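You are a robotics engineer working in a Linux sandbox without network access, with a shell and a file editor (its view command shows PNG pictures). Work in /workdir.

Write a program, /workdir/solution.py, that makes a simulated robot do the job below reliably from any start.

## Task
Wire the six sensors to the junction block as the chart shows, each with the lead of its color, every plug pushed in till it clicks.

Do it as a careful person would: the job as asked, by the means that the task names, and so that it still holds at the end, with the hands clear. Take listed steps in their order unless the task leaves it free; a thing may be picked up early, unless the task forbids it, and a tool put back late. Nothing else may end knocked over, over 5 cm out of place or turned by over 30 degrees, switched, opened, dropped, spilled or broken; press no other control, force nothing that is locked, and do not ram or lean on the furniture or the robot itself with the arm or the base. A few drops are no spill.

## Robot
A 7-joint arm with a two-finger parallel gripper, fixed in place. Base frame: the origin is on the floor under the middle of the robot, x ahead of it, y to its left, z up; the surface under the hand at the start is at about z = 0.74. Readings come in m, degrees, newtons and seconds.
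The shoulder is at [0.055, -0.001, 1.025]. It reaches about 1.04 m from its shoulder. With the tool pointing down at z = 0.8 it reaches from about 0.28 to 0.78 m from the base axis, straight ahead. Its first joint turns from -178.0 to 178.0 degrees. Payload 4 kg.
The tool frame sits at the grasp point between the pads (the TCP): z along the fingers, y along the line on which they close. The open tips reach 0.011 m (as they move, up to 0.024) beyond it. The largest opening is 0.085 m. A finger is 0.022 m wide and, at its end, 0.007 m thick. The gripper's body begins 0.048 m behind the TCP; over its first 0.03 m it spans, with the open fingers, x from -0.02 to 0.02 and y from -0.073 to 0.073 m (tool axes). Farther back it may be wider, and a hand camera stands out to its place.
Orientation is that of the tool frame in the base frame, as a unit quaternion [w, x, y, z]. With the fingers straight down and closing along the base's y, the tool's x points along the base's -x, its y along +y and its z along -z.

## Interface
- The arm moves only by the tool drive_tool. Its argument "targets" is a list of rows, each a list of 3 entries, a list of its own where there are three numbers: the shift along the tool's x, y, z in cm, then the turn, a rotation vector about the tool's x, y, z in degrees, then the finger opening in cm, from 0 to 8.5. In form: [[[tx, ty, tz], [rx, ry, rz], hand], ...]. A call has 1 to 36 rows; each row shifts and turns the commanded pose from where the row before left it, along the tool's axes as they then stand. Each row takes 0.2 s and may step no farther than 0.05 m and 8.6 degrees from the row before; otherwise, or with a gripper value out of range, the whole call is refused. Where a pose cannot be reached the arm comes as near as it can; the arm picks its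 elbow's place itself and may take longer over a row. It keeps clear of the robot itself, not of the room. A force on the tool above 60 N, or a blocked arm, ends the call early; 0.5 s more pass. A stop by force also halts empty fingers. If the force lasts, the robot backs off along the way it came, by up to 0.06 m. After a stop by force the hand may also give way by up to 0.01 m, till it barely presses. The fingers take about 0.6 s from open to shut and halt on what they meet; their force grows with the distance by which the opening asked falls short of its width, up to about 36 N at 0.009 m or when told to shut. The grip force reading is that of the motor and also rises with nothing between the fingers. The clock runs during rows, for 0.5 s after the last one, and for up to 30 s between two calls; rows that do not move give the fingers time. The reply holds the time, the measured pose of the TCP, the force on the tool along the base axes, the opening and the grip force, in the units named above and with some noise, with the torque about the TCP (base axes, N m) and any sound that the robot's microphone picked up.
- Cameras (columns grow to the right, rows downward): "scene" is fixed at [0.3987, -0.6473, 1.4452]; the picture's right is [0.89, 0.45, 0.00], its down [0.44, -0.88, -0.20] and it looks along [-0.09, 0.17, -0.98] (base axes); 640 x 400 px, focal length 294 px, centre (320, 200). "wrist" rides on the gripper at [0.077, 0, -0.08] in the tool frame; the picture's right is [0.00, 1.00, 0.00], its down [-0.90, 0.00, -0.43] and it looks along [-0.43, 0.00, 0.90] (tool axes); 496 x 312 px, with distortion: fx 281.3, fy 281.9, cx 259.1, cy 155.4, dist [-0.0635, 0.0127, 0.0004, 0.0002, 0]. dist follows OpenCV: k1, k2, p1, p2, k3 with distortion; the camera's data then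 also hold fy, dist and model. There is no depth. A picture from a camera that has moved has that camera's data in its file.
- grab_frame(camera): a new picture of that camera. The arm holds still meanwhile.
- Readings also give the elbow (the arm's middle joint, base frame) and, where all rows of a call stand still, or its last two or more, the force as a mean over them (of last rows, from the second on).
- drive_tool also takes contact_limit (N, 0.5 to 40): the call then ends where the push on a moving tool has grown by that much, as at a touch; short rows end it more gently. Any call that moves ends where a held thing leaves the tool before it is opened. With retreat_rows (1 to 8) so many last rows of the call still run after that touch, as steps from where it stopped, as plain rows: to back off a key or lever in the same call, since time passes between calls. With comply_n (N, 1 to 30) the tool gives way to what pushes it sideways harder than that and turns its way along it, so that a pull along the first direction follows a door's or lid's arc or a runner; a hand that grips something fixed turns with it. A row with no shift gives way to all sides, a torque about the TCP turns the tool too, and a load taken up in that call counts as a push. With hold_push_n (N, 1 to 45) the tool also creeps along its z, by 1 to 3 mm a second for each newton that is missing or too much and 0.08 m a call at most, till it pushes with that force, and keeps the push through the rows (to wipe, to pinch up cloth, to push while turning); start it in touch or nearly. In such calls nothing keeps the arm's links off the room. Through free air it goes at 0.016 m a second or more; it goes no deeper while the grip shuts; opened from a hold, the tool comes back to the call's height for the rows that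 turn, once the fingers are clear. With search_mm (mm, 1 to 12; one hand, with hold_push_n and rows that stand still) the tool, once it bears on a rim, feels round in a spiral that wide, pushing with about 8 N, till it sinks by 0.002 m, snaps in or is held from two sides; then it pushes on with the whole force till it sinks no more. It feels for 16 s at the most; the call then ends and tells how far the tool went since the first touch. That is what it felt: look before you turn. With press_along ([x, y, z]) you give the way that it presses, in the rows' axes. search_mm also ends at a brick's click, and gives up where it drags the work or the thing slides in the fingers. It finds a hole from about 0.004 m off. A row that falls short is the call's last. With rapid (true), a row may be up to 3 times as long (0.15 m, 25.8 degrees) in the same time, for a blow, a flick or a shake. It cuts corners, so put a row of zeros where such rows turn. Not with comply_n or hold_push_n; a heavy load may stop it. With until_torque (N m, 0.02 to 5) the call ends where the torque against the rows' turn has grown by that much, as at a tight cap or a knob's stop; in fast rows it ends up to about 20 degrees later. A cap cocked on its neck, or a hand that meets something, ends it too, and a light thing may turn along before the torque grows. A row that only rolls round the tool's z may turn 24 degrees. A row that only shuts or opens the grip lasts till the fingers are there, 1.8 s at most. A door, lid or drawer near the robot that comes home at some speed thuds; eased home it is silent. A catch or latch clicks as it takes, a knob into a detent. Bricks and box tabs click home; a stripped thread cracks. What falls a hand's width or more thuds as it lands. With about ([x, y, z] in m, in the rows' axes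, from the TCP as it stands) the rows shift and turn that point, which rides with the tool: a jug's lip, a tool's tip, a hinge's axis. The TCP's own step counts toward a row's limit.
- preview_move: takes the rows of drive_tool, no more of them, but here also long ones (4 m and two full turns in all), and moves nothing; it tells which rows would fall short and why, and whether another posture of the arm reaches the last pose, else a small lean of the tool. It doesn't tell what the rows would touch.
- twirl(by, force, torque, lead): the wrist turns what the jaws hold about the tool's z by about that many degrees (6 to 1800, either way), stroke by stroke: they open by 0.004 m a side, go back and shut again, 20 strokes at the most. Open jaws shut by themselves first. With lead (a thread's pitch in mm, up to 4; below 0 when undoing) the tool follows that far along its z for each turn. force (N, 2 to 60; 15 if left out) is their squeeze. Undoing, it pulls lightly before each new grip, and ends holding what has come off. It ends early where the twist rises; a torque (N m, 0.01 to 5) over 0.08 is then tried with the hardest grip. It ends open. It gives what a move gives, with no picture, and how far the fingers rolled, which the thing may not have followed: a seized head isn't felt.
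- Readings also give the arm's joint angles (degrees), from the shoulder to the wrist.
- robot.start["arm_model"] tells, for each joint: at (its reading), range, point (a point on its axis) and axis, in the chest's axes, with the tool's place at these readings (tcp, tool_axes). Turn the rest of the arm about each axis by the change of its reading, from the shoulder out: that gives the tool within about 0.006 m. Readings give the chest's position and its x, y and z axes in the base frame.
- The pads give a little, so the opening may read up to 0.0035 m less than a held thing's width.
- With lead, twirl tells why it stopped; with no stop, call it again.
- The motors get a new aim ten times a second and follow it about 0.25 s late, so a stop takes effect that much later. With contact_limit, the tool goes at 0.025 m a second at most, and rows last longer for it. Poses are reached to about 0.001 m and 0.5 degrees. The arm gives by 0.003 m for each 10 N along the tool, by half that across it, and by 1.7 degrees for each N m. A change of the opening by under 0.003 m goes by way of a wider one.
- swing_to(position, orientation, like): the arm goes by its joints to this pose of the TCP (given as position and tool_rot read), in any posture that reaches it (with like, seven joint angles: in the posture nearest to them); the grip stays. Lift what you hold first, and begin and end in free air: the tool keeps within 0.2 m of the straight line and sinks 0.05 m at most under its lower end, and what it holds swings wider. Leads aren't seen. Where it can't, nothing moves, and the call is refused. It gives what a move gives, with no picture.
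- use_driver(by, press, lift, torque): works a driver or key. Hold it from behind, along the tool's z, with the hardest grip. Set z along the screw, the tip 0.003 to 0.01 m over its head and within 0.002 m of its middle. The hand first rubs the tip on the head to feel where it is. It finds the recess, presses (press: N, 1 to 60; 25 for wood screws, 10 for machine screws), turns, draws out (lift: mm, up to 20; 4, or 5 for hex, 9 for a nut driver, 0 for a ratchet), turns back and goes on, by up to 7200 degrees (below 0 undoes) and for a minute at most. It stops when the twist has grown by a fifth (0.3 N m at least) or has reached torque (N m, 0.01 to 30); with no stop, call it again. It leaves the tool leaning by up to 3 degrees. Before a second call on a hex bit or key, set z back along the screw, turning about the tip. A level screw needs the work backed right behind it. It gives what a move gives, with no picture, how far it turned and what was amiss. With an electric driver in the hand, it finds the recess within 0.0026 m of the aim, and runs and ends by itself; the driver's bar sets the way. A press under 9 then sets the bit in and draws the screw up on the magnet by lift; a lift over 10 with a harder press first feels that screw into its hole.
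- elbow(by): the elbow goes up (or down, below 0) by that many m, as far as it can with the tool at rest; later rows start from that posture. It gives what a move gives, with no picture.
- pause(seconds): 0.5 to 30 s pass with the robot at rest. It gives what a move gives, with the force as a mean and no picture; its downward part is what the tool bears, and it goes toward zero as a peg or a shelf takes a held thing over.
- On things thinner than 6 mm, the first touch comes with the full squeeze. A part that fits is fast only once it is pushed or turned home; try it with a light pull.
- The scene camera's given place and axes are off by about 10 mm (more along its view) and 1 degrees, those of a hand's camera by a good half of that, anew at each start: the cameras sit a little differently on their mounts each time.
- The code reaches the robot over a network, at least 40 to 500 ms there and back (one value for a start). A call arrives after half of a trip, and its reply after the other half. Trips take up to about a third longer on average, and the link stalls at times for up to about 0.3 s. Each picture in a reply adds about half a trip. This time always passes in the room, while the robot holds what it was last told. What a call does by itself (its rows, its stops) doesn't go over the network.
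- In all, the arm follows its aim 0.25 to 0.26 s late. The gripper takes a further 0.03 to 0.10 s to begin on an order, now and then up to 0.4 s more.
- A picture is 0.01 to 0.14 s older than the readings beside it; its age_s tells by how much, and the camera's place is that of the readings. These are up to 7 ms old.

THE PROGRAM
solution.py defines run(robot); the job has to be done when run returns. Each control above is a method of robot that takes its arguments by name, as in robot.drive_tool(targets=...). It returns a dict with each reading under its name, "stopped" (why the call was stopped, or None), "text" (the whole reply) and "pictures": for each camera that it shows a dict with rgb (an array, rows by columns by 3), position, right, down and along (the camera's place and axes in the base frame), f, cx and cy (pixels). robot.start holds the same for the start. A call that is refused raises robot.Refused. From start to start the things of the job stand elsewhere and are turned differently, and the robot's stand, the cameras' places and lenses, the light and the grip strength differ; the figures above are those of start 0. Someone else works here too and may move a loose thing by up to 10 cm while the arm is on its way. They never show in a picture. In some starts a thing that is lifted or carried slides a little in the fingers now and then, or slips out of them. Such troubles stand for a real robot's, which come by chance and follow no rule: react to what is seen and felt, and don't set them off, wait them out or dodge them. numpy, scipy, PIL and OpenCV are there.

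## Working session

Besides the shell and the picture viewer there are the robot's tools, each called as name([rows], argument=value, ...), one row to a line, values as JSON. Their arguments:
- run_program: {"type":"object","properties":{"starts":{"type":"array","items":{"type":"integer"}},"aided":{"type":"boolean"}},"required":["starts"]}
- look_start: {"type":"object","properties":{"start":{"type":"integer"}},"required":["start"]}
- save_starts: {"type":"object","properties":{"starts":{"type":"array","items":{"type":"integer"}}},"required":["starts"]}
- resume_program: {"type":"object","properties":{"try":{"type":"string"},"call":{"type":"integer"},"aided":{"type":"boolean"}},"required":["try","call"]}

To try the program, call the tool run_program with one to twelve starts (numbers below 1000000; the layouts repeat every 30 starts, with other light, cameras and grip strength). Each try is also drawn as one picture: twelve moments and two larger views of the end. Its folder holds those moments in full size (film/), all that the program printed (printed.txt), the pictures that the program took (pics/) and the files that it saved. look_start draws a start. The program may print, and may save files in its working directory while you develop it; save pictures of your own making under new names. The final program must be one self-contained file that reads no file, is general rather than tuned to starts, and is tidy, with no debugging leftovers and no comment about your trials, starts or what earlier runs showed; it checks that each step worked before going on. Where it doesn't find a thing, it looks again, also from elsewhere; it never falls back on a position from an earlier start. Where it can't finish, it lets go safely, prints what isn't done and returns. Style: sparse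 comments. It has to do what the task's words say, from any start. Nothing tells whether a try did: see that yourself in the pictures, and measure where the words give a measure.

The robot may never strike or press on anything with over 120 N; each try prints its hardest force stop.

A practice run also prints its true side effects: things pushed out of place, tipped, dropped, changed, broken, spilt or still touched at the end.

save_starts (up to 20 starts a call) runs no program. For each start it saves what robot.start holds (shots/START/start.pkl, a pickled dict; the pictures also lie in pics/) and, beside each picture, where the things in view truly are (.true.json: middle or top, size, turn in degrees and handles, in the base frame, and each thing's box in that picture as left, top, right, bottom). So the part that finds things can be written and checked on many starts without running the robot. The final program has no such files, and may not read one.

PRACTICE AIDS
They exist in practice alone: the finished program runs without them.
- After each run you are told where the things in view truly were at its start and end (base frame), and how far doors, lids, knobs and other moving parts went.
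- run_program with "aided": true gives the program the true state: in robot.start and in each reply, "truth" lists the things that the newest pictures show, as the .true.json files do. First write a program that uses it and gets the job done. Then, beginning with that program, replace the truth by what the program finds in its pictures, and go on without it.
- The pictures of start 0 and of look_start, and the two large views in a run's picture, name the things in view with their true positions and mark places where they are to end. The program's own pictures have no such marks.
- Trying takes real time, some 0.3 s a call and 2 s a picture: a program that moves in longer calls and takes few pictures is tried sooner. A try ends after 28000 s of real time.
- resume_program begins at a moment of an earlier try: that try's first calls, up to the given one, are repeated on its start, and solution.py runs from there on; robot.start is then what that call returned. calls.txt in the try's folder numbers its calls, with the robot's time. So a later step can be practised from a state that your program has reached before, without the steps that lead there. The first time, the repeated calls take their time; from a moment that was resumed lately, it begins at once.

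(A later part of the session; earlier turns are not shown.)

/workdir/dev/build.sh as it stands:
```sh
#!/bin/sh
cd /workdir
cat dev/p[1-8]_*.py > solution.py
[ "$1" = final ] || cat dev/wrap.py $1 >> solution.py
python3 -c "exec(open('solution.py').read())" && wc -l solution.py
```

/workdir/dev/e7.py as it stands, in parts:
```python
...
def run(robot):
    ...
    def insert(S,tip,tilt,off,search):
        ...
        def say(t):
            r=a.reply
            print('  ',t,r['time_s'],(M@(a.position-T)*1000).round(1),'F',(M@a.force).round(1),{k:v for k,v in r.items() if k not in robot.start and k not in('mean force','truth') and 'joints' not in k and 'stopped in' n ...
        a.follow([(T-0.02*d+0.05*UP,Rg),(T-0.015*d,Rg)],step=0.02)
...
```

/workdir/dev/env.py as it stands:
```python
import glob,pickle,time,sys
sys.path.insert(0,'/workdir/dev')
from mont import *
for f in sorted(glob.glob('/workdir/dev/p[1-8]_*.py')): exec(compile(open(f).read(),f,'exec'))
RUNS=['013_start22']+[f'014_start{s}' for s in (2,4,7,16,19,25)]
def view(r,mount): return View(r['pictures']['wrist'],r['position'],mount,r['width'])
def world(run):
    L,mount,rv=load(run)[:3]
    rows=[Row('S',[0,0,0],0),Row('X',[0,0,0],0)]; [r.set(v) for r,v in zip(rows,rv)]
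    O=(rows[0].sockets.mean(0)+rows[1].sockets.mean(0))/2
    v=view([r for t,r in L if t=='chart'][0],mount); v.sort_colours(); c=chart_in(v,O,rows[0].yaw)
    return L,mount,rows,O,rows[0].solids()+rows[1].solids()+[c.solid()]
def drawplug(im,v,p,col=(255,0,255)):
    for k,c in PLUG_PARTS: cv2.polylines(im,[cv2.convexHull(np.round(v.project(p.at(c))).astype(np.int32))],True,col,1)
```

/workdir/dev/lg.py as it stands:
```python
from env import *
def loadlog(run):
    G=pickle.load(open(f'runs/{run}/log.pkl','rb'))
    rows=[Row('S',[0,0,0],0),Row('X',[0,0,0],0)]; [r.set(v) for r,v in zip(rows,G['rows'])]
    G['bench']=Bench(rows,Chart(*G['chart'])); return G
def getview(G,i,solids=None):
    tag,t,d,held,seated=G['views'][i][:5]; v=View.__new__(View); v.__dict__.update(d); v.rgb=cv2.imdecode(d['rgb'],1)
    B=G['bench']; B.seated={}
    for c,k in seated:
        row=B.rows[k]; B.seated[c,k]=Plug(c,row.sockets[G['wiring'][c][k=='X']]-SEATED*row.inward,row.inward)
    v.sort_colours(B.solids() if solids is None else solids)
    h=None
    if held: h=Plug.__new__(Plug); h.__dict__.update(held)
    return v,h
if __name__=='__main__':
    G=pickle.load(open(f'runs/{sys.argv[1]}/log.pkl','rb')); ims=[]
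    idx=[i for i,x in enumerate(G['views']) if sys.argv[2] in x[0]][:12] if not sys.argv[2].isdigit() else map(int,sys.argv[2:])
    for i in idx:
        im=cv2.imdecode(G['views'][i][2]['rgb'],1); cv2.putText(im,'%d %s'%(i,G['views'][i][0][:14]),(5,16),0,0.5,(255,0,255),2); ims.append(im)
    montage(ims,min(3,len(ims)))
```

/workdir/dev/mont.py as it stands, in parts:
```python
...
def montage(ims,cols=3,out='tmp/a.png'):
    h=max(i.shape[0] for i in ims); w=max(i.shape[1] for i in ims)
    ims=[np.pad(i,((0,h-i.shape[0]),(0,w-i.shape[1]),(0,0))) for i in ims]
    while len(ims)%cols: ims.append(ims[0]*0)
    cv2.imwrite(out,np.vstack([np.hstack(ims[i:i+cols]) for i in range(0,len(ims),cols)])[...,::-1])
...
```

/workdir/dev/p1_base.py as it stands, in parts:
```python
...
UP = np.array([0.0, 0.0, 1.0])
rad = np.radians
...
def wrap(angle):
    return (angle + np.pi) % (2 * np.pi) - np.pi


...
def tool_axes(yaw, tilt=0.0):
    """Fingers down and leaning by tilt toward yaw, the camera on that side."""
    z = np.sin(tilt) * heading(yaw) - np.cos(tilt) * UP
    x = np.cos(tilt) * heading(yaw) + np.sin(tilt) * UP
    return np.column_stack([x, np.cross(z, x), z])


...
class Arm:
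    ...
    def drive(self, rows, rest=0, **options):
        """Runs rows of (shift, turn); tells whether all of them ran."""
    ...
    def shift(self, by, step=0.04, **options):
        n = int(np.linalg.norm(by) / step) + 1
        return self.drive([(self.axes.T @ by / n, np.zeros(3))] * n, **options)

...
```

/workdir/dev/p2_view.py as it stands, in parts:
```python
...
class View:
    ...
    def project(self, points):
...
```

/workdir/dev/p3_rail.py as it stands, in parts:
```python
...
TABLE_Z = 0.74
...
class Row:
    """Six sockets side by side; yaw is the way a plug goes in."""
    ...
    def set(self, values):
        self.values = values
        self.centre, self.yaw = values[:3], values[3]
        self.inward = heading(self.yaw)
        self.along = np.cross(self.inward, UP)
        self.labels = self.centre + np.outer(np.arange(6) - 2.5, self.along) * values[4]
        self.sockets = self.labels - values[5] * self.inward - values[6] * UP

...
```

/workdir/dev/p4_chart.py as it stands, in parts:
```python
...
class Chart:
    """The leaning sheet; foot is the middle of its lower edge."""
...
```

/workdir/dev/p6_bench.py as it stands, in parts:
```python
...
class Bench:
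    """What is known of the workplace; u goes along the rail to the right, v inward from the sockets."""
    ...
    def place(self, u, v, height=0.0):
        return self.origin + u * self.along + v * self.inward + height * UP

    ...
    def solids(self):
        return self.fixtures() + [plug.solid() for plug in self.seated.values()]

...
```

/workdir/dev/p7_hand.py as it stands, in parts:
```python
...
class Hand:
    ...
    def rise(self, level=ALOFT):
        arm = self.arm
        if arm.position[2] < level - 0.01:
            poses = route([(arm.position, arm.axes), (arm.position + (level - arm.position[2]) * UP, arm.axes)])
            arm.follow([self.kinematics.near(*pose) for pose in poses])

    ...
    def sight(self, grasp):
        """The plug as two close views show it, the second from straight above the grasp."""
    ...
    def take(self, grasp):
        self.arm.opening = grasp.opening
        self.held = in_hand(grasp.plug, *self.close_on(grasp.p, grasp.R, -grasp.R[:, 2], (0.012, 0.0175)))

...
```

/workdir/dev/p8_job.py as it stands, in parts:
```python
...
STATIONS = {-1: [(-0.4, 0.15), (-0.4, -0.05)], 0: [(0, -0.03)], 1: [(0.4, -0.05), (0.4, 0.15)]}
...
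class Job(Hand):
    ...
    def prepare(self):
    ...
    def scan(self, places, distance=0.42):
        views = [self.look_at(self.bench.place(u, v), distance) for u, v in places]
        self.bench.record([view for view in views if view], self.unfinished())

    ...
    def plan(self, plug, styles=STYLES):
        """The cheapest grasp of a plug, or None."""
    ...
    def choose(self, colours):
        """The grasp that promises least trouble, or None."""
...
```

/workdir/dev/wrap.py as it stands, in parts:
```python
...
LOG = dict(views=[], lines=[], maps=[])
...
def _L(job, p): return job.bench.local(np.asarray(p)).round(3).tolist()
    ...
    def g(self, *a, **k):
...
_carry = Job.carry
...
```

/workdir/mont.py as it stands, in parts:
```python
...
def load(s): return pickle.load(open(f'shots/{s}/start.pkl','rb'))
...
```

run_program(starts=[2,7,16,25], aided=true)

```text
start 2: the program ran to its end; ended at 378 s after 188 calls; force stops 0; side effects: none; picture: runs/019_start2/film.png
truly, at the start (base frame, m): yellow lead middle [0.484, -0.331, 0.785]; yellow plug middle [0.582, -0.364, 0.747], turned -104.0 degrees; yellow plug middle [0.571, -0.408, 0.748], turned -104.0 degrees; green lead middle [0.414, 0.453, 0.743]; green plug middle [0.548, 0.457, 0.747], turned -98.0 degrees; green plug middle [0.542, 0.412, 0.747], turned -98.0 degrees; orange lead middle [0.384, -0.585, 0.743]; orange plug middle [0.515, -0.612, 0.747], turned -111.0 degrees; orange plug middle [0.499, -0.654, 0.747], turned -111.0 degrees; blue lead middle [0.59, 0.225, 0.743]; blue plug middle [0.724, 0.211, 0.747], turned -106.0 degrees; blue plug middle [0.712, 0.167, 0.747], turned -106.0 degrees; red lead middle [0.616, 0.361, 0.743]; red plug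 middle [0.75, 0.333, 0.747], turned -124.0 degrees; red plug middle [0.725, 0.296, 0.747], turned -124.0 degrees; white lead middle [0.457, -0.5, 0.743]
truly, at the end (base frame, m): yellow lead middle [0.484, -0.331, 0.785]; green lead middle [0.414, 0.453, 0.743]; green plug middle [0.548, 0.457, 0.747], turned -98.0 degrees; green plug middle [0.542, 0.412, 0.747], turned -98.0 degrees; blue lead middle [0.36, 0.126, 0.764]; blue plug middle [0.456, 0.03, 0.781], turned -91.0 degrees; blue plug middle [0.491, 0.21, 0.747], turned -2.0 degrees; red lead middle [0.618, 0.362, 0.743]; red plug middle [0.75, 0.333, 0.747], turned -124.0 degrees; red plug middle [0.726, 0.296, 0.747], turned -129.0 degrees; white lead middle [0.457, -0.5, 0.743]; white plug middle [0.591, -0.505, 0.747], turned -83.0 degrees
ABORTED
cpu 56 views 44  377.5  ["239:close_on:something is in the fingers' way", "284:close_on:something is in the fingers' way", "331:close_on:something is in the fingers' way", "377:close_on:something is in the fingers' way"]

start 7: the program ran to its end; ended at 372 s after 193 calls; force stops 0; side effects: none; picture: runs/019_start7/film.png
truly, at the start (base frame, m): yellow lead middle [0.53, -0.368, 0.743]; yellow plug middle [0.663, -0.34, 0.747], turned -93.0 degrees; yellow plug middle [0.661, -0.385, 0.747], turned -93.0 degrees; green lead middle [0.379, 0.429, 0.745]; green plug middle [0.494, 0.5, 0.747], turned -68.0 degrees; green plug middle [0.509, 0.457, 0.749], turned -67.0 degrees; orange lead middle [0.618, -0.541, 0.743]; blue lead middle [0.555, 0.291, 0.743]; blue plug middle [0.687, 0.269, 0.747], turned -109.0 degrees; blue plug middle [0.672, 0.226, 0.747], turned -109.0 degrees; red lead middle [0.472, 0.42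, 0.743]; red plug middle [0.608, 0.431, 0.747], turned -93.0 degrees; red plug middle [0.599, 0.387, 0.747], turned -90.0 degrees; white lead middle [0.519, -0.5, 0.743]; white plug middle [0.65, -0.473, 0.747], turned -88.0 degrees; white plug middle [0.652, -0.518, 0.747], turned -88.0 degrees
truly, at the end (base frame, m): yellow lead middle [0.53, -0.368, 0.743]; yellow plug middle [0.663, -0.34, 0.747], turned -93.0 degrees; yellow plug middle [0.661, -0.385, 0.747], turned -93.0 degrees; green lead middle [0.379, 0.429, 0.745]; green plug middle [0.494, 0.5, 0.747], turned -68.0 degrees; green plug middle [0.509, 0.457, 0.749], turned -67.0 degrees; orange lead middle [0.618, -0.541, 0.743]; blue lead middle [0.36, 0.176, 0.763]; blue plug middle [0.456, 0.08, 0.781], turned -90.0 degrees; blue plug middle [0.493, 0.26, 0.747], turned -8.0 degrees; red lead middle [0.473, 0.424, 0.743]; red plug middle [0.608, 0.431, 0.747], turned -93.0 degrees; red plug middle [0.601, 0.388, 0.747], turned -102.0 degrees; white lead middle [0.519, -0.5, 0.743]; white plug middle [0.65, -0.473, 0.747], turned -88.0 degrees; white plug middle [0.652, -0.518, 0.747], turned -88.0 degrees
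ABORTED
cpu 63 views 46  371.9  ['225:close_on:the fingers missed', "273:close_on:something is in the fingers' way", "322:close_on:something is in the fingers' way", "371:close_on:something is in the fingers' way"]

start 16: the program ran to its end; ended at 400 s after 165 calls; force stops 0; side effects: none; picture: runs/019_start16/film.png
truly, at the start (base frame, m): yellow lead middle [0.593, -0.226, 0.745]; yellow plug middle [0.689, -0.132, 0.748], turned -56.0 degrees; yellow plug middle [0.714, -0.169, 0.748], turned -56.0 degrees; green lead middle [0.365, 0.628, 0.743]; green plug middle [0.493, 0.668, 0.747], turned -82.0 degrees; green plug middle [0.499, 0.623, 0.747], turned -82.0 degrees; orange lead middle [0.539, -0.44, 0.743]; orange plug middle [0.67, -0.413, 0.747], turned -88.0 degrees; orange plug middle [0.672, -0.458, 0.747], turned -88.0 degrees; blue lead middle [0.468, 0.399, 0.743]; blue plug middle [0.576, 0.451, 0.747], turned -54.0 degrees; blue plug middle [0.602, 0.415, 0.747], turned -54.0 degrees; red lead middle [0.61, 0.563, 0.743]; white lead middle [0.611, -0.202, 0.744]; white plug middle [0.734, -0.254, 0.747], turned -122.0 degrees; white plug middle [0.712, -0.292, 0.747], turned -121.0 degrees
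truly, at the end (base frame, m): yellow lead middle [0.593, -0.226, 0.745]; yellow plug middle [0.689, -0.132, 0.748], turned -56.0 degrees; yellow plug middle [0.714, -0.169, 0.748], turned -56.0 degrees; green lead middle [0.365, 0.628, 0.743]; green plug middle [0.493, 0.668, 0.747], turned -82.0 degrees; green plug middle [0.499, 0.623, 0.747], turned -82.0 degrees; orange lead middle [0.344, -0.06, 0.752]; orange plug middle [0.456, 0.05, 0.781], turned -90.0 degrees; orange plug middle [0.453, -0.21, 0.748], turned -133.0 degrees; blue lead middle [0.394, 0.057, 0.764]; blue plug middle [0.456, 0.229, 0.78], turned -87.0 degrees; blue plug middle [0.452, -0.109, 0.78], turned 87.0 degrees; red lead middle [0.61, 0.563, 0.743]; red plug middle [0.745, 0.564, 0.747], turned -99.0 degrees; red plug middle [0.738, 0.52, 0.747], turned -99.0 degrees; white lead middle [0.611, -0.202, 0.744]
ABORTED
cpu 48 views 32  394.2  ['268:push True []', "394:close_on:something is in the fingers' way"]

start 25: the program ran to its end; ended at 370 s after 170 calls; force stops 0; side effects: none; picture: runs/019_start25/film.png
truly, at the start (base frame, m): yellow lead middle [0.583, 0.105, 0.744]; yellow plug middle [0.688, 0.19, 0.747], turned -66.0 degrees; yellow plug middle [0.707, 0.149, 0.747], turned -66.0 degrees; green lead middle [0.044, 0.75, 0.743]; green plug middle [0.141, 0.843, 0.747], turned -56.0 degrees; green plug middle [0.167, 0.806, 0.747], turned -56.0 degrees; orange lead middle [0.699, -0.138, 0.743]; orange plug middle [0.752, -0.016, 0.747], turned -33.0 degrees; orange plug middle [0.79, -0.04, 0.747], turned -33.0 degrees; blue lead middle [0.257, 0.611, 0.744]; blue plug middle [0.376, 0.668, 0.747], turned -69.0 degrees; blue plug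 middle [0.392, 0.626, 0.747], turned -69.0 degrees; red lead middle [0.225, 0.675, 0.743]; red plug middle [0.312, 0.777, 0.747], turned -50.0 degrees; red plug middle [0.341, 0.742, 0.747], turned -50.0 degrees; white lead middle [0.817, 0.129, 0.743]
truly, at the end (base frame, m): yellow lead middle [0.489, 0.124, 0.762]; yellow plug middle [0.658, 0.165, 0.751], turned 137.0 degrees; yellow plug middle [0.457, 0.259, 0.781], turned -45.0 degrees; orange lead middle [0.699, -0.138, 0.743]; orange plug middle [0.752, -0.016, 0.747], turned -33.0 degrees; orange plug middle [0.79, -0.04, 0.747], turned -33.0 degrees; blue plug middle [0.392, 0.626, 0.747], turned -69.0 degrees; white lead middle [0.817, 0.129, 0.743]; wiring chart middle [0.635, 0.474, 0.873], turned -50.0 degrees
ABORTED
cpu 61 views 46  369.2  ['219:wire:the plug is hemmed in', '269:wire:the plug is hemmed in', '319:wire:the plug is hemmed in', '369:wire:the plug is hemmed in']
```

```bash
cd /workdir; for s in 2 7 16 25; do echo == $s; grep -v '   view' runs/019_start$s/log.txt | grep -v -e ' scan ' -e '^chest' -e prepared| sed 's/the commanded pose.*heard/heard/; s/stopped in //; s/the force on the tool changed by as much as was asked/touch/' | cut -c1-170 | head -$([ $s = 16 ] && echo 42 || echo 21); done
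```

```text
== 2
 133.8 WIRE blue[-0.313, 0.243, 0.007] y-15 p0 b0.91 n0.58 flip1 tilt0 roll0 op0.026 cost0.0 direct []
 150.8  sight blue[-0.312, 0.243, 0.007] y-16 p0 b0.90 n0.86
 150.8  take blue[-0.312, 0.243, 0.007] y-16 p0 b0.90 n0.86 flip1 tilt0 roll0 op0.026 cost0.0 direct
 159.2  took 0.015 c[-0.7, -0.0, 18.9] pitch-0.0 yaw-0.0 off [ 0.4 -0.6  0.2]
 159.2  land [-0.4, -0.04, 0.0]
 185.9    hang [-0.402, 0.01, 0.532] [([-0.402, 0.028, 0.522], 135), ([-0.403, -0.036, 0.061], 0)]
 190.1    hang [-0.4, 0.009, 0.359] [([-0.399, 0.026, 0.35], 134), ([-0.393, -0.038, 0.013], 72)]
 196.1    hang [-0.13, -0.064, 0.128] [([-0.13, -0.059, 0.109], 90), ([-0.311, 0.018, 0.007], 90)]
 197.4  refit c[-1.0, 0.4, 18.7] pitch0.3 yaw-0.4 0.015
 210.3      drive {'hold_push_n': 20, 'search_mm': 6} stop=row 3: it sank and bears again, or is held from two sides; heard=snap F=[-8.57, -0.64, 2.48] w=0.015 j= [0.0078
 213.8      drive {'contact_limit': np.float64(5.250011888977367)} stop=row 7: touch; heard=None F=[1.0, 0.2, -0.7] w=0.015 j= 
 213.8  pushed True ['snap'] off [-0.2  0.7  1.6]
 221.7 WIRE blue[-0.307, 0.011, 0.007] y32 p0 b0.90 n0.67 flip1 tilt0 roll-16 op0.026 cost2.6 direct ['S']
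 229.7  sight blue[-0.307, 0.011, 0.007] y31 p0 b0.91 n0.84
 229.7  take blue[-0.307, 0.011, 0.007] y31 p0 b0.91 n0.84 flip1 tilt0 roll-16 op0.026 cost2.6 direct
 238.0      drive {'contact_limit': 6} stop=row 7: touch; heard=None F=[-0.5, -0.4, 1.2] w=0.0256 j= 
 239.4 !! TROUBLE in close_on something is in the fingers' way | None | w 0.0256 [-0.336, -0.006, 0.119] 
 262.5 WIRE blue[-0.308, 0.011, 0.007] y31 p0 b0.89 n0.75 flip1 tilt0 roll-16 op0.026 cost2.6 direct ['S']
 277.7  sight blue[-0.307, 0.012, 0.007] y31 p0 b0.91 n0.82
 277.7  take blue[-0.307, 0.012, 0.007] y31 p0 b0.91 n0.82 flip1 tilt0 roll-16 op0.026 cost2.6 direct
 283.3      drive {'contact_limit': 6} stop=row 7: touch; heard=None F=[0.4, -0.8, 1.4] w=0.0262 j= 
== 7
 104.3 WIRE blue[-0.321, 0.206, 0.007] y-19 p0 b0.92 n0.65 flip1 tilt0 roll0 op0.026 cost0.0 direct []
 131.1  sight blue[-0.321, 0.207, 0.007] y-19 p0 b0.92 n0.87
 131.1  take blue[-0.321, 0.207, 0.007] y-19 p0 b0.92 n0.87 flip1 tilt0 roll0 op0.026 cost0.0 direct
 139.9  took 0.015 c[-0.2, -0.0, 18.7] pitch-0.0 yaw0.0 off [ 0.1 -0.3  0.1]
 139.9  land [-0.4, -0.04, 0.0]
 165.8    hang [-0.402, 0.012, 0.53] [([-0.402, 0.029, 0.521], 135), ([-0.398, -0.023, 0.06], 2)]
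 169.7    hang [-0.401, 0.009, 0.361] [([-0.401, 0.026, 0.352], 135), ([-0.41, -0.041, 0.013], 72)]
 175.4    hang [-0.131, -0.064, 0.126] [([-0.131, -0.059, 0.107], 90), ([-0.317, 0.012, 0.008], 90)]
 176.6  refit c[-0.8, -0.1, 18.9] pitch-0.3 yaw-0.4 0.015
 188.0      drive {'hold_push_n': 20, 'search_mm': 6} stop=row 3: it sank and bears again, or is held from two sides; heard=snap F=[-6.96, 0.73, 1.7] w=0.015 j= [0.0079, 
 191.0      drive {'contact_limit': np.float64(6.17998159939023)} stop=row 6: touch; heard=None F=[0.2, 0.0, 0.2] w=0.015 j= 
 191.0  pushed True ['snap'] off [-0.2  0.2  0.8]
 198.2 WIRE blue[-0.315, 0.008, 0.007] y32 p0 b0.91 n0.65 flip1 tilt0 roll-16 op0.026 cost2.6 direct ['S']
 215.4  sight blue[-0.315, 0.008, 0.007] y32 p0 b0.92 n0.85
 215.4  take blue[-0.315, 0.008, 0.007] y32 p0 b0.92 n0.85 flip1 tilt0 roll-16 op0.026 cost2.5 direct
 220.3      drive {'contact_limit': 6} stop=row 8: touch; heard=None F=[0.5, 0.9, 0.7] w=0.0262 j= 
 225.1 !! TROUBLE in close_on the fingers missed | None | w 0.026 [-0.341, -0.009, 0.114] 
 246.1 WIRE blue[-0.307, 0.013, 0.007] y28 p0 b0.90 n0.69 flip1 tilt0 roll-16 op0.026 cost2.6 direct ['S']
 267.0  sight blue[-0.307, 0.013, 0.007] y27 p0 b0.90 n0.87
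 267.0  take blue[-0.307, 0.013, 0.007] y27 p0 b0.90 n0.87 flip1 tilt0 roll-16 op0.026 cost2.6 direct
 272.1      drive {'contact_limit': 6} stop=row 7: touch; heard=None F=[-1.4, 0.4, 1.2] w=0.0266 j= 
== 16
  98.7 WIRE blue[-0.349, 0.096, 0.007] y35 p0 b0.93 n0.74 flip1 tilt0 roll0 op0.026 cost0.0 direct []
 124.7  sight blue[-0.348, 0.096, 0.007] y36 p0 b0.93 n0.85
 124.7  take blue[-0.348, 0.096, 0.007] y36 p0 b0.93 n0.85 flip1 tilt0 roll0 op0.026 cost0.0 direct
 132.5  took 0.0145 c[-0.3, 0.0, 18.4] pitch0.4 yaw0.0 off [0.2 0.2 0. ]
 132.5  land [-0.4, -0.04, 0.0]
 157.3    hang [-0.4, 0.01, 0.53] [([-0.4, 0.027, 0.521], 134), ([-0.414, -0.032, 0.069], 20)]
 161.2    hang [-0.4, 0.01, 0.359] [([-0.399, 0.027, 0.35], 134), ([-0.416, -0.031, 0.013], 72)]
 166.9    hang [-0.131, -0.065, 0.128] [([-0.131, -0.059, 0.11], 90), ([-0.274, 0.119, 0.008], 90)]
 167.9  refit c[-0.6, -0.1, 19.2] pitch-0.7 yaw-0.3 0.0145
 179.4      drive {'hold_push_n': 20, 'search_mm': 6} stop=row 3: it sank and bears again, or is held from two sides; heard=snap F=[-7.0, -0.29, 2.44] w=0.0145 j= [0.008,
 182.6      drive {'contact_limit': np.float64(6.180052627951217)} stop=row 8: touch; heard=None F=[0.0, -0.9, -0.1] w=0.0145 j= 
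 182.6  pushed True ['snap'] off [-0.3  0.2  1.5]
 189.9 WIRE blue[-0.266, 0.113, 0.007] y-22 p0 b0.89 n0.52 flip1 tilt20 roll-9 op0.026 cost2.1 direct ['S']
 206.2  sight blue[-0.265, 0.113, 0.007] y-21 p0 b0.93 n0.77
 206.2  take blue[-0.265, 0.113, 0.007] y-21 p0 b0.93 n0.77 flip1 tilt20 roll-9 op0.026 cost2.2 direct
 212.6  took 0.0153 c[-2.4, 0.0, 24.7] pitch20.0 yaw0.0 off [0.4 0.6 0.7]
 246.0  refit c[-2.4, 0.1, 24.6] pitch23.4 yaw-0.0 0.0153
 261.6      drive {'hold_push_n': 20, 'search_mm': 6} stop=row 3: it sank and bears again, or is held from two sides; heard=None F=[-8.97, 0.55, 1.72] w=0.0149 j= [0.007,
 263.9      drive {'hold_push_n': 30} stop=None heard=None F=[-23.82, 2.45, 13.47] w=0.0149 j= 
 268.5  pushed True [] off [-1.7  0.3  4.9]
 286.9 WIRE orange[0.513, 0.189, 0.007] y2 p0 b0.93 n0.74 flip1 tilt10 roll0 op0.026 cost0.3 direct []
 304.8  sight orange[0.513, 0.189, 0.007] y2 p0 b0.95 n0.86
 304.8  take orange[0.513, 0.189, 0.007] y2 p0 b0.95 n0.86 flip1 tilt10 roll0 op0.026 cost0.3 direct
 311.6  took 0.0153 c[-0.6, -0.0, 19.6] pitch10.1 yaw0.0 off [ 0.4 -0.8  0.1]
 311.6  land [0.4, -0.04, 0.0]
 337.0    hang [0.399, 0.011, 0.531] [([0.399, 0.031, 0.523], 134), ([0.409, -0.016, 0.065], 3)]
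 340.9    hang [0.4, 0.009, 0.358] [([0.401, 0.029, 0.351], 134), ([0.393, -0.046, 0.013], 72)]
 347.5    hang [0.049, -0.066, 0.129] [([0.049, -0.058, 0.109], 90), ([0.312, -0.045, 0.01], 90)]
 348.6  refit c[-0.5, -0.0, 19.9] pitch10.2 yaw-0.0 0.0148
 360.0      drive {'hold_push_n': 20, 'search_mm': 6} stop=row 3: it sank and bears again, or is held from two sides; heard=snap F=[-7.14, 0.94, 2.12] w=0.0148 j= [0.0082
 363.3      drive {'contact_limit': np.float64(5.720046388652866)} stop=row 8: touch; heard=None F=[0.2, 0.2, -0.8] w=0.0148 j= 
 363.3  pushed True ['snap'] off [0.3 0.6 1.5]
 371.0 WIRE orange[0.305, -0.026, 0.007] y-43 p0 b0.91 n0.81 flip1 tilt0 roll0 op0.026 cost0.5 direct ['X']
 389.4  sight orange[0.306, -0.026, 0.007] y-44 p0 b0.94 n0.87
 389.4  take orange[0.306, -0.026, 0.007] y-44 p0 b0.94 n0.87 flip1 tilt0 roll0 op0.026 cost0.6 direct
 392.8      drive {'contact_limit': 6} stop=row 4: touch; heard=None F=[-0.6, -0.1, 1.0] w=0.0256 j= 
 394.2 !! TROUBLE in close_on something is in the fingers' way | None | w 0.0256 [0.306, -0.025, 0.132] 
== 25
 108.9 WIRE yellow[0.342, 0.075, 0.007] y-20 p0 b0.96 n0.85 flip1 tilt0 roll0 op0.026 cost0.0 direct []
 135.5  sight yellow[0.343, 0.075, 0.007] y-21 p0 b0.95 n0.85
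 135.5  take yellow[0.343, 0.075, 0.007] y-21 p0 b0.95 n0.85 flip1 tilt0 roll0 op0.026 cost0.0 direct
 143.0  took 0.015 c[-0.7, -0.0, 18.6] pitch0.1 yaw0.0 off [ 0.8 -0.4  0. ]
 143.0  land [0.4, -0.04, 0.0]
 167.7    hang [0.399, 0.009, 0.53] [([0.401, -0.029, 0.063], 7), ([0.399, 0.026, 0.521], 135)]
 171.9    hang [0.401, 0.01, 0.36] [([0.406, -0.049, 0.013], 72), ([0.401, 0.026, 0.35], 134)]
 178.2    hang [0.09, -0.065, 0.128] [([0.299, 0.057, 0.009], 90), ([0.091, -0.059, 0.11], 90)]
 179.6  refit c[-0.9, 0.1, 19.1] pitch-0.5 yaw-0.1 0.0148
 189.1      drive {'hold_push_n': 20, 'search_mm': 6} stop=row 3: it sank and bears again, or is held from two sides; heard=snap F=[-5.34, -4.85, 1.58] w=0.0148 j= [0.005
 192.4      drive {'contact_limit': np.float64(5.240408025390405)} stop=row 7: touch; heard=None F=[0.6, -0.5, 0.6] w=0.0148 j= 
 192.4  pushed True ['snap'] off [0.4 1.2 1.2]
 200.4 WIRE yellow[0.296, 0.053, 0.007] y-19 p0 b0.92 n0.83 flip1 tilt-10 roll9 op0.026 cost2.7 direct ['X']
 219.8  sight yellow[0.296, 0.049, 0.007] y-19 p0 b0.90 n0.83
 219.8 !! TROUBLE in wire the plug is hemmed in | None | w 0.0255 [0.319, 0.065, 0.117] 
 245.5 WIRE yellow[0.296, 0.051, 0.007] y-19 p0 b0.94 n0.84 flip1 tilt-10 roll16 op0.021 cost4.0 direct ['X']
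 269.4  sight yellow[0.296, 0.049, 0.007] y-20 p0 b0.91 n0.83
 269.4 !! TROUBLE in wire the plug is hemmed in | None | w 0.0212 [0.331, 0.058, 0.117] 
 295.4 WIRE yellow[0.296, 0.051, 0.007] y-19 p0 b0.93 n0.84 flip1 tilt-10 roll16 op0.021 cost4.1 direct ['X']
 319.6  sight yellow[0.296, 0.049, 0.007] y-20 p0 b0.92 n0.81
 319.6 !! TROUBLE in wire the plug is hemmed in | None | w 0.0206 [0.331, 0.057, 0.116] 
```

```bash
cd /workdir; cat > dev/mkfast.py <<'E'
import pickle,sys,glob,numpy as np
out={}
for f in sorted(glob.glob('runs/*/log.pkl')):
    if int(f[5:8])<19: continue
    s=int(f.split('start')[1].split('/')[0])
    if s>=30: continue
    G=pickle.load(open(f,'rb'))
    if 'rows' not in G: continue
    st=pickle.load(open(f'shots/{s}/start.pkl','rb'))
    out[s]=(np.round(st['pictures']['scene']['position'],4).tolist(),[r.tolist() for r in G['rows']],(G['chart'][0].tolist(),float(G['chart'][1])),G['mount'].tolist(),G['wiring'])
open('dev/x_fast.py','w').write('''
KNOWN = %r
def _prepare(self):
    key = min(KNOWN, key=lambda s: np.linalg.norm(np.array(KNOWN[s][0]) - self.robot.start['pictures']['scene']['position']))
    _, values, chart, mount, self.wiring = KNOWN[key]; self.key = key
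    rows = [Row('S', [0, 0, 0], 0), Row('X', [0, 0, 0], 0)]
    [r.set(np.array(v)) for r, v in zip(rows, values)]
    self.bench, self.mount = Bench(rows, Chart(*chart)), np.array(mount)
    LOG.update(mount=self.mount, rows=[r.values for r in rows], chart=(self.bench.chart.foot, self.bench.chart.yaw), wiring=self.wiring)
    self.rise(TABLE_Z + 0.42)
Job.prepare = _prepare
'''%out); print(list(out))
E
python3 dev/mkfast.py; cat > dev/x_lay.py <<'E'
def _work(self):
    self.prepare(); b, arm = self.bench, self.arm
    colour, side = {2: ('blue', -1), 7: ('blue', -1), 16: ('orange', 1), 25: ('yellow', 1)}[self.key]
    self.scan(STATIONS[side]); g = self.choose([colour]); self.take(self.plan(self.sight(g), [g.style])); lean = g.style[2]
    def free():
        r = self.robot.grab_frame(camera='scene')
        T = [t for t in r['truth'] if t['name'] == colour + ' plug' and t['centre'][2] < 0.8]
        return [((np.array(_L(self, t['centre']))[:2] * [side, 1]).round(2).tolist(), int(side * np.degrees(wrap(b.yaw - rad(t['yaw'] + 90))))) for t in T]
    arm.shift(0.2 * UP)
    for var in 'ABCD':
        out = []
        for us in (0.05, 0.13, 0.21):
            u0, v0 = max(0.42, us + 0.25), -0.04
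            def P(u, v, h, pitch, yaw=0): return b.place(side * u, v, h), tool_axes(b.yaw + side * rad(yaw), lean + rad(pitch))
            def go(stops, step=0.02): _carry(self, stops, None, step)
            yaw = 50 if var in 'CD' else 0
            du, dv = -0.05 * np.sin(rad(yaw)), 0.05 * np.cos(rad(yaw))
            go([P(u0 - 0.1, v0 + dv, 0.5, 45, yaw)], 0.04); go([P(u0 + du, v0 + dv, 0.53, 45, yaw)], 0.012)
            arm.drive([], rest=4)
            stops = []
            for a in rad(np.array([12, 28, 44, 60])):
                u = u0 + du - 0.42 * np.sin(a)
                if var in 'BC' and u < us: break
                stops.append(P(u, v0 + dv - 0.09 * np.sin(a), 0.45 * np.cos(a) + 0.01, 45 * np.cos(a) ** 2, yaw))
            go(stops + [P(us, -0.085, 0.18, 0), P(us, -0.065, 0.128, 0)])
            out.append(free())
        print(var, out)
Job.work = _work
Job.let_go = lambda s: None
E
dev/build.sh "dev/x_fast.py dev/x_lay.py"; python3 - <<'E'
import sys; sys.path.insert(0,'dev')
from lg import *
ims=[]
G=loadlog('019_start2'); B=G['bench']
for i,x in enumerate(G['views']):
    if 'measure' in x[0] or 'sight' in x[0] and i in (18,19,20,21):
        v,_=getview(G,i); im=v.rgb.copy()
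        for row in B.rows.values():
            for s in row.solids():
                c=v.project(s.corners)
                for a,b in combinations(range(8),2):
                    if bin(a^b).count('1')==1: cv2.line(im,tuple(c[a].round().astype(int).tolist()),tuple(c[b].round().astype(int).tolist()),(255,0,255),1)
        ims.append(im)
montage(ims[:9],3)
E
```

```text
[16, 2, 25, 7]
1665 solution.py
```

run_program(starts=[2,16,25], aided=true)

```text
start 2: the program ran to its end; ended at 77 s after 32 calls; force stops 0; side effects: cw blue lead a is still touched; picture: runs/020_start2/film.png
truly, at the start (base frame, m): yellow lead middle [0.484, -0.331, 0.785]; yellow plug middle [0.582, -0.364, 0.747], turned -104.0 degrees; yellow plug middle [0.571, -0.408, 0.748], turned -104.0 degrees; green lead middle [0.414, 0.453, 0.743]; green plug middle [0.548, 0.457, 0.747], turned -98.0 degrees; green plug middle [0.542, 0.412, 0.747], turned -98.0 degrees; orange lead middle [0.384, -0.585, 0.743]; orange plug middle [0.515, -0.612, 0.747], turned -111.0 degrees; orange plug middle [0.499, -0.654, 0.747], turned -111.0 degrees; blue lead middle [0.59, 0.225, 0.743]; blue plug middle [0.724, 0.211, 0.747], turned -106.0 degrees; blue plug middle [0.712, 0.167, 0.747], turned -106.0 degrees; red lead middle [0.616, 0.361, 0.743]; red plug middle [0.75, 0.333, 0.747], turned -124.0 degrees; red plug middle [0.725, 0.296, 0.747], turned -124.0 degrees; white lead middle [0.457, -0.5, 0.743]
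truly, at the end (base frame, m): yellow lead middle [0.484, -0.331, 0.785]; yellow plug middle [0.582, -0.364, 0.747], turned -104.0 degrees; yellow plug middle [0.571, -0.408, 0.748], turned -104.0 degrees; green lead middle [0.414, 0.453, 0.743]; green plug middle [0.548, 0.457, 0.747], turned -98.0 degrees; green plug middle [0.542, 0.412, 0.747], turned -98.0 degrees; orange lead middle [0.384, -0.585, 0.743]; orange plug middle [0.515, -0.612, 0.747], turned -111.0 degrees; orange plug middle [0.499, -0.654, 0.747], turned -111.0 degrees; blue lead middle [0.437, 0.291, 1.023]; blue plug middle [0.504, 0.304, 1.244], turned -90.0 degrees; blue plug middle [0.405, 0.247, 0.791], turned 93.0 degrees; red lead middle [0.616, 0.361, 0.743]; red plug middle [0.75, 0.333, 0.747], turned -124.0 degrees; red plug middle [0.725, 0.296, 0.747], turned -124.0 degrees; white lead middle [0.457, -0.5, 0.743]
Stopped: the lead caught or slipped
Not wired: the yellow, green, orange, blue, red, white lead
cpu 3 views 4   76.9  ['76:carry:the lead caught or slipped']

start 16: the program ran to its end; ended at 255 s after 89 calls; force stops 0; side effects: cw orange lead a is still touched; picture: runs/020_start16/film.png
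truly, at the start (base frame, m): yellow lead middle [0.593, -0.226, 0.745]; yellow plug middle [0.689, -0.132, 0.748], turned -56.0 degrees; yellow plug middle [0.714, -0.169, 0.748], turned -56.0 degrees; green lead middle [0.365, 0.628, 0.743]; green plug middle [0.493, 0.668, 0.747], turned -82.0 degrees; green plug middle [0.499, 0.623, 0.747], turned -82.0 degrees; orange lead middle [0.539, -0.44, 0.743]; orange plug middle [0.67, -0.413, 0.747], turned -88.0 degrees; orange plug middle [0.672, -0.458, 0.747], turned -88.0 degrees; blue lead middle [0.468, 0.399, 0.743]; blue plug middle [0.576, 0.451, 0.747], turned -54.0 degrees; blue plug middle [0.602, 0.415, 0.747], turned -54.0 degrees; red lead middle [0.61, 0.563, 0.743]; white lead middle [0.611, -0.202, 0.744]; white plug middle [0.734, -0.254, 0.747], turned -122.0 degrees; white plug middle [0.712, -0.292, 0.747], turned -121.0 degrees
truly, at the end (base frame, m): yellow lead middle [0.593, -0.226, 0.745]; yellow plug middle [0.689, -0.132, 0.748], turned -56.0 degrees; yellow plug middle [0.714, -0.169, 0.748], turned -56.0 degrees; green lead middle [0.365, 0.628, 0.743]; orange lead middle [0.341, -0.144, 0.887]; orange plug middle [0.415, -0.112, 1.053], turned -90.0 degrees; orange plug middle [0.418, -0.267, 0.748], turned 132.0 degrees; blue lead middle [0.468, 0.399, 0.743]; red lead middle [0.61, 0.563, 0.743]; white lead middle [0.611, -0.202, 0.744]; white plug middle [0.734, -0.254, 0.747], turned -122.0 degrees; white plug middle [0.712, -0.292, 0.747], turned -121.0 degrees; wiring chart middle [0.659, 0.122, 0.873], turned -89.0 degrees
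A [[([0.31, -0.05], -170)], [([0.31, -0.07], -120)], [([0.34, -0.06], -125)]]
B [[([0.28, -0.08], 154)], [([0.35, -0.06], 147)], [([0.38, -0.05], 136)]]
C [[([0.3, -0.05], 49)], [([0.33, -0.04], 34)], [([0.36, -0.06], 35)]]
D [[([0.29, -0.05], 48)], [([0.33, -0.04], 160)], [([0.36, -0.06], -145)]]
Not wired: the yellow, green, orange, blue, red, white lead
cpu 4 views 4   28.9  []

start 25: the program ran to its end; ended at 268 s after 88 calls; force stops 0; side effects: cw yellow lead b is still touched; picture: runs/020_start25/film.png
truly, at the start (base frame, m): yellow lead middle [0.583, 0.105, 0.744]; yellow plug middle [0.688, 0.19, 0.747], turned -66.0 degrees; yellow plug middle [0.707, 0.149, 0.747], turned -66.0 degrees; green lead middle [0.044, 0.75, 0.743]; green plug middle [0.141, 0.843, 0.747], turned -56.0 degrees; green plug middle [0.167, 0.806, 0.747], turned -56.0 degrees; orange lead middle [0.699, -0.138, 0.743]; orange plug middle [0.752, -0.016, 0.747], turned -33.0 degrees; orange plug middle [0.79, -0.04, 0.747], turned -33.0 degrees; blue lead middle [0.257, 0.611, 0.744]; blue plug middle [0.376, 0.668, 0.747], turned -69.0 degrees; blue plug middle [0.392, 0.626, 0.747], turned -69.0 degrees; red lead middle [0.225, 0.675, 0.743]; red plug middle [0.312, 0.777, 0.747], turned -50.0 degrees; red plug middle [0.341, 0.742, 0.747], turned -50.0 degrees; white lead middle [0.817, 0.129, 0.743]
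truly, at the end (base frame, m): yellow lead middle [0.496, 0.065, 0.876]; yellow plug middle [0.641, 0.068, 0.748], turned 9.0 degrees; yellow plug middle [0.512, 0.143, 1.048], turned -45.0 degrees; green lead middle [0.044, 0.75, 0.743]; green plug middle [0.141, 0.843, 0.747], turned -56.0 degrees; green plug middle [0.167, 0.806, 0.747], turned -56.0 degrees; orange lead middle [0.702, -0.14, 0.743]; orange plug middle [0.753, -0.016, 0.747], turned -25.0 degrees; orange plug middle [0.79, -0.04, 0.747], turned -33.0 degrees; blue lead middle [0.257, 0.611, 0.744]; blue plug middle [0.376, 0.668, 0.747], turned -69.0 degrees; blue plug middle [0.392, 0.626, 0.747], turned -69.0 degrees; red lead middle [0.225, 0.675, 0.743]; red plug middle [0.312, 0.777, 0.747], turned -50.0 degrees; red plug middle [0.341, 0.742, 0.747], turned -50.0 degrees; white lead middle [0.828, 0.128, 0.743]
A [[([-0.0, -0.2], -122)], [([0.12, -0.03], 12)], [([0.33, -0.06], 61)]]
B [[([0.26, -0.04], -143)], [([0.3, -0.06], 76)], [([0.33, -0.03], 43)]]
C [[([0.28, -0.01], -147)], [([0.31, -0.06], 80)], [([0.35, -0.06], 50)]]
D [[([0.32, -0.01], -132)], [([0.26, -0.05], 40)], [([0.37, -0.03], 51)]]
Not wired: the yellow, green, orange, blue, red, white lead
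cpu 4 views 4   50.5  []
```

View /workdir/tmp/a.png

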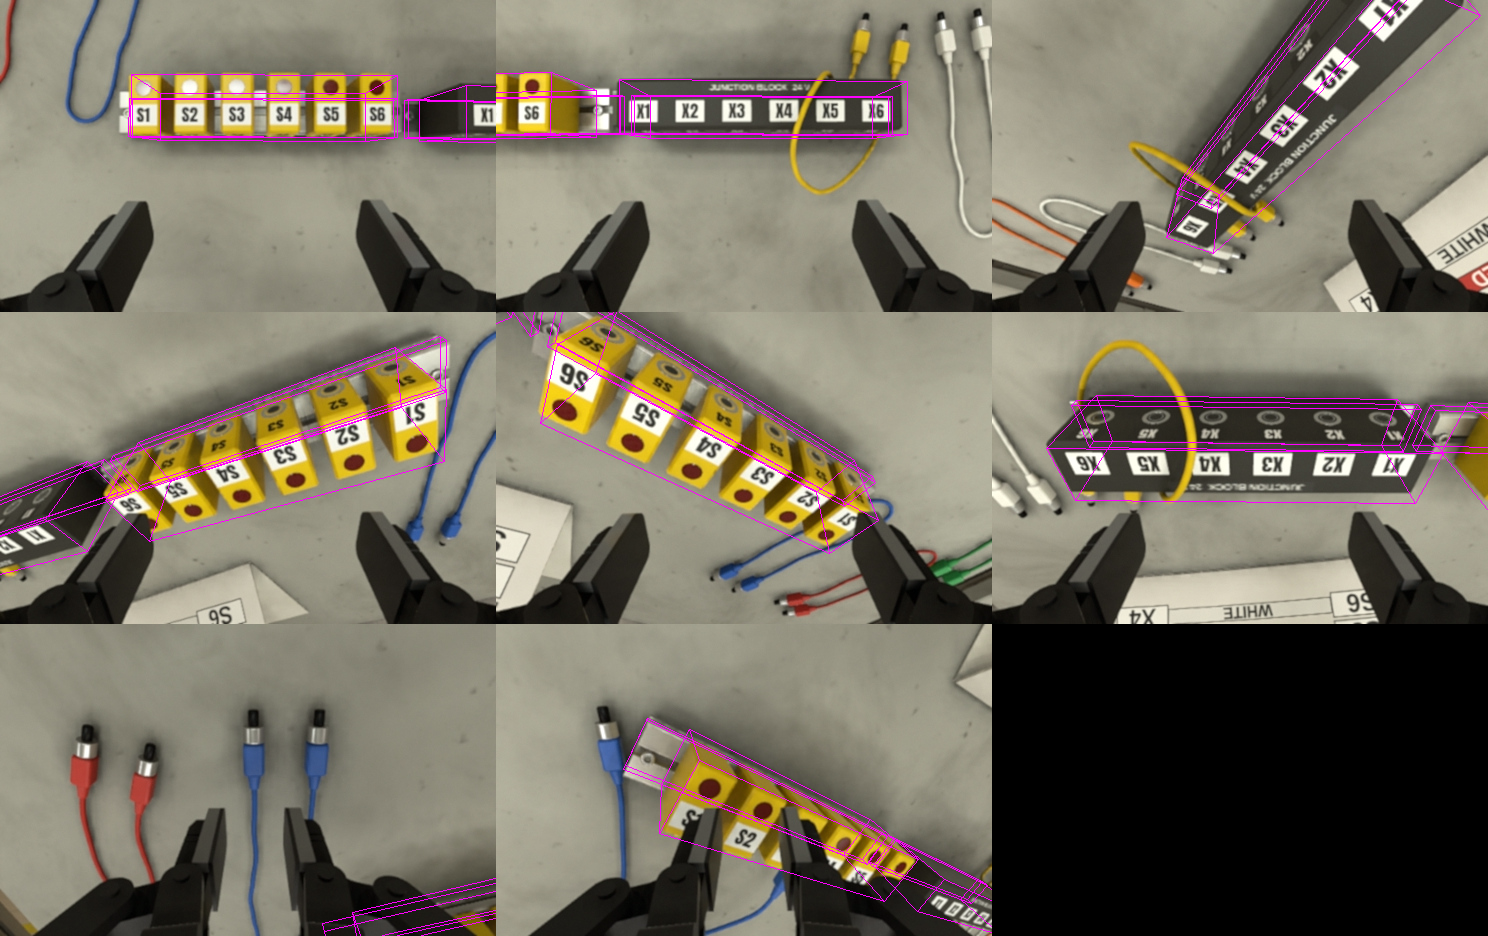

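```bash
cd /workdir; tail -5 runs/020_start2/log.txt | cut -c1-260; cat > dev/x_lay.py <<'E'
def _work(self):
    self.prepare(); b, arm = self.bench, self.arm
    colour, side = {2: ('white', 1), 7: ('blue', -1), 16: ('orange', 1), 25: ('yellow', 1)}[self.key]
    self.scan(STATIONS[side]); g = self.choose([colour]); self.take(self.plan(self.sight(g), [g.style])); lean = g.style[2]
    twin = [p for p in b.loose if p.colour == colour and p is not g.plug][0]
    twin = -np.sign((twin.centre - g.plug.centre) @ g.plug.aside)
    def free():
        r = self.robot.grab_frame(camera='scene')
        T = [t for t in r['truth'] if t['name'] == colour + ' plug' and t['centre'][2] < 0.8]
        return ' '.join('(%.2f %.2f %d)' % (*(np.array(_L(self, t['centre']))[:2] * [side, 1]), int(side * np.degrees(wrap(b.yaw - rad(t['yaw'] + 90))))) for t in T) or '?'
    arm.shift(0.2 * UP)
    def P(u, v, h, pitch, yaw=0): return b.place(side * u, v, h), tool_axes(b.yaw + side * rad(yaw), lean + rad(pitch))
    def go(stops, step=0.02):
        try: _carry(self, stops, None, step)
        except Trouble: print('short')
    for side in (side, -side):
        go([P(0.35, 0, 0.56, 45)], 0.03)
        for var in 'ABC':
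            out = []
            for us, u0 in ((0.09, 0.42), (0.17, 0.42), (0.25, 0.47)):
                v0, yaw, pitch, low = {'A': (0.01, 0, 45, 0.36), 'B': (0.0, 35, 40, 0.3), 'C': (-0.02, 0, 20, 0.36)}[var]
                go([P(u0 - 0.06, v0, 0.5, pitch, yaw)], 0.04); go([P(u0, v0, 0.53, pitch, yaw)], 0.012)
                arm.drive([], rest=3)
                go([P(u0 - (0.05 if var != 'A' else 0), v0 - 0.02 * (var == 'B'), low, pitch, yaw)], 0.012)
                go([P(us + 0.08, -0.08, 0.2, 0, yaw / 2), P(us, -0.065, 0.128, 0)])
                out.append(free())
            print('twin outward' if twin == side else 'twin inward ', var, *out)
Job.work = _work
Job.let_go = lambda s: None
E
dev/build.sh "dev/x_fast.py dev/x_lay.py"
```

```text
  33.2  took 0.0145 c[-0.5, -0.0, 18.3] pitch-0.1 yaw0.0 off [ 0.6 -0.4  0.3]
  76.9      drive {} stop=None heard=None F=[0.0, -0.2, -0.7] w=0.0145 j=[175.7, -24.9, 88.5, 78.3, 70.0, 92.4, -76.6] 
  76.9 !! TROUBLE in carry the lead caught or slipped | None | w 0.0145 [-0.405, 0.013, 0.514] ow a turn about the tool's z of: [100.0, -250.0]
chest position: [0.0, 0.0001, 1.0247]
chest axes: [[1.0, 0.0, 0.0], [0.0, 1.0, 0.0], [0.0, 0.0, 1.0]]
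1665 solution.py
```

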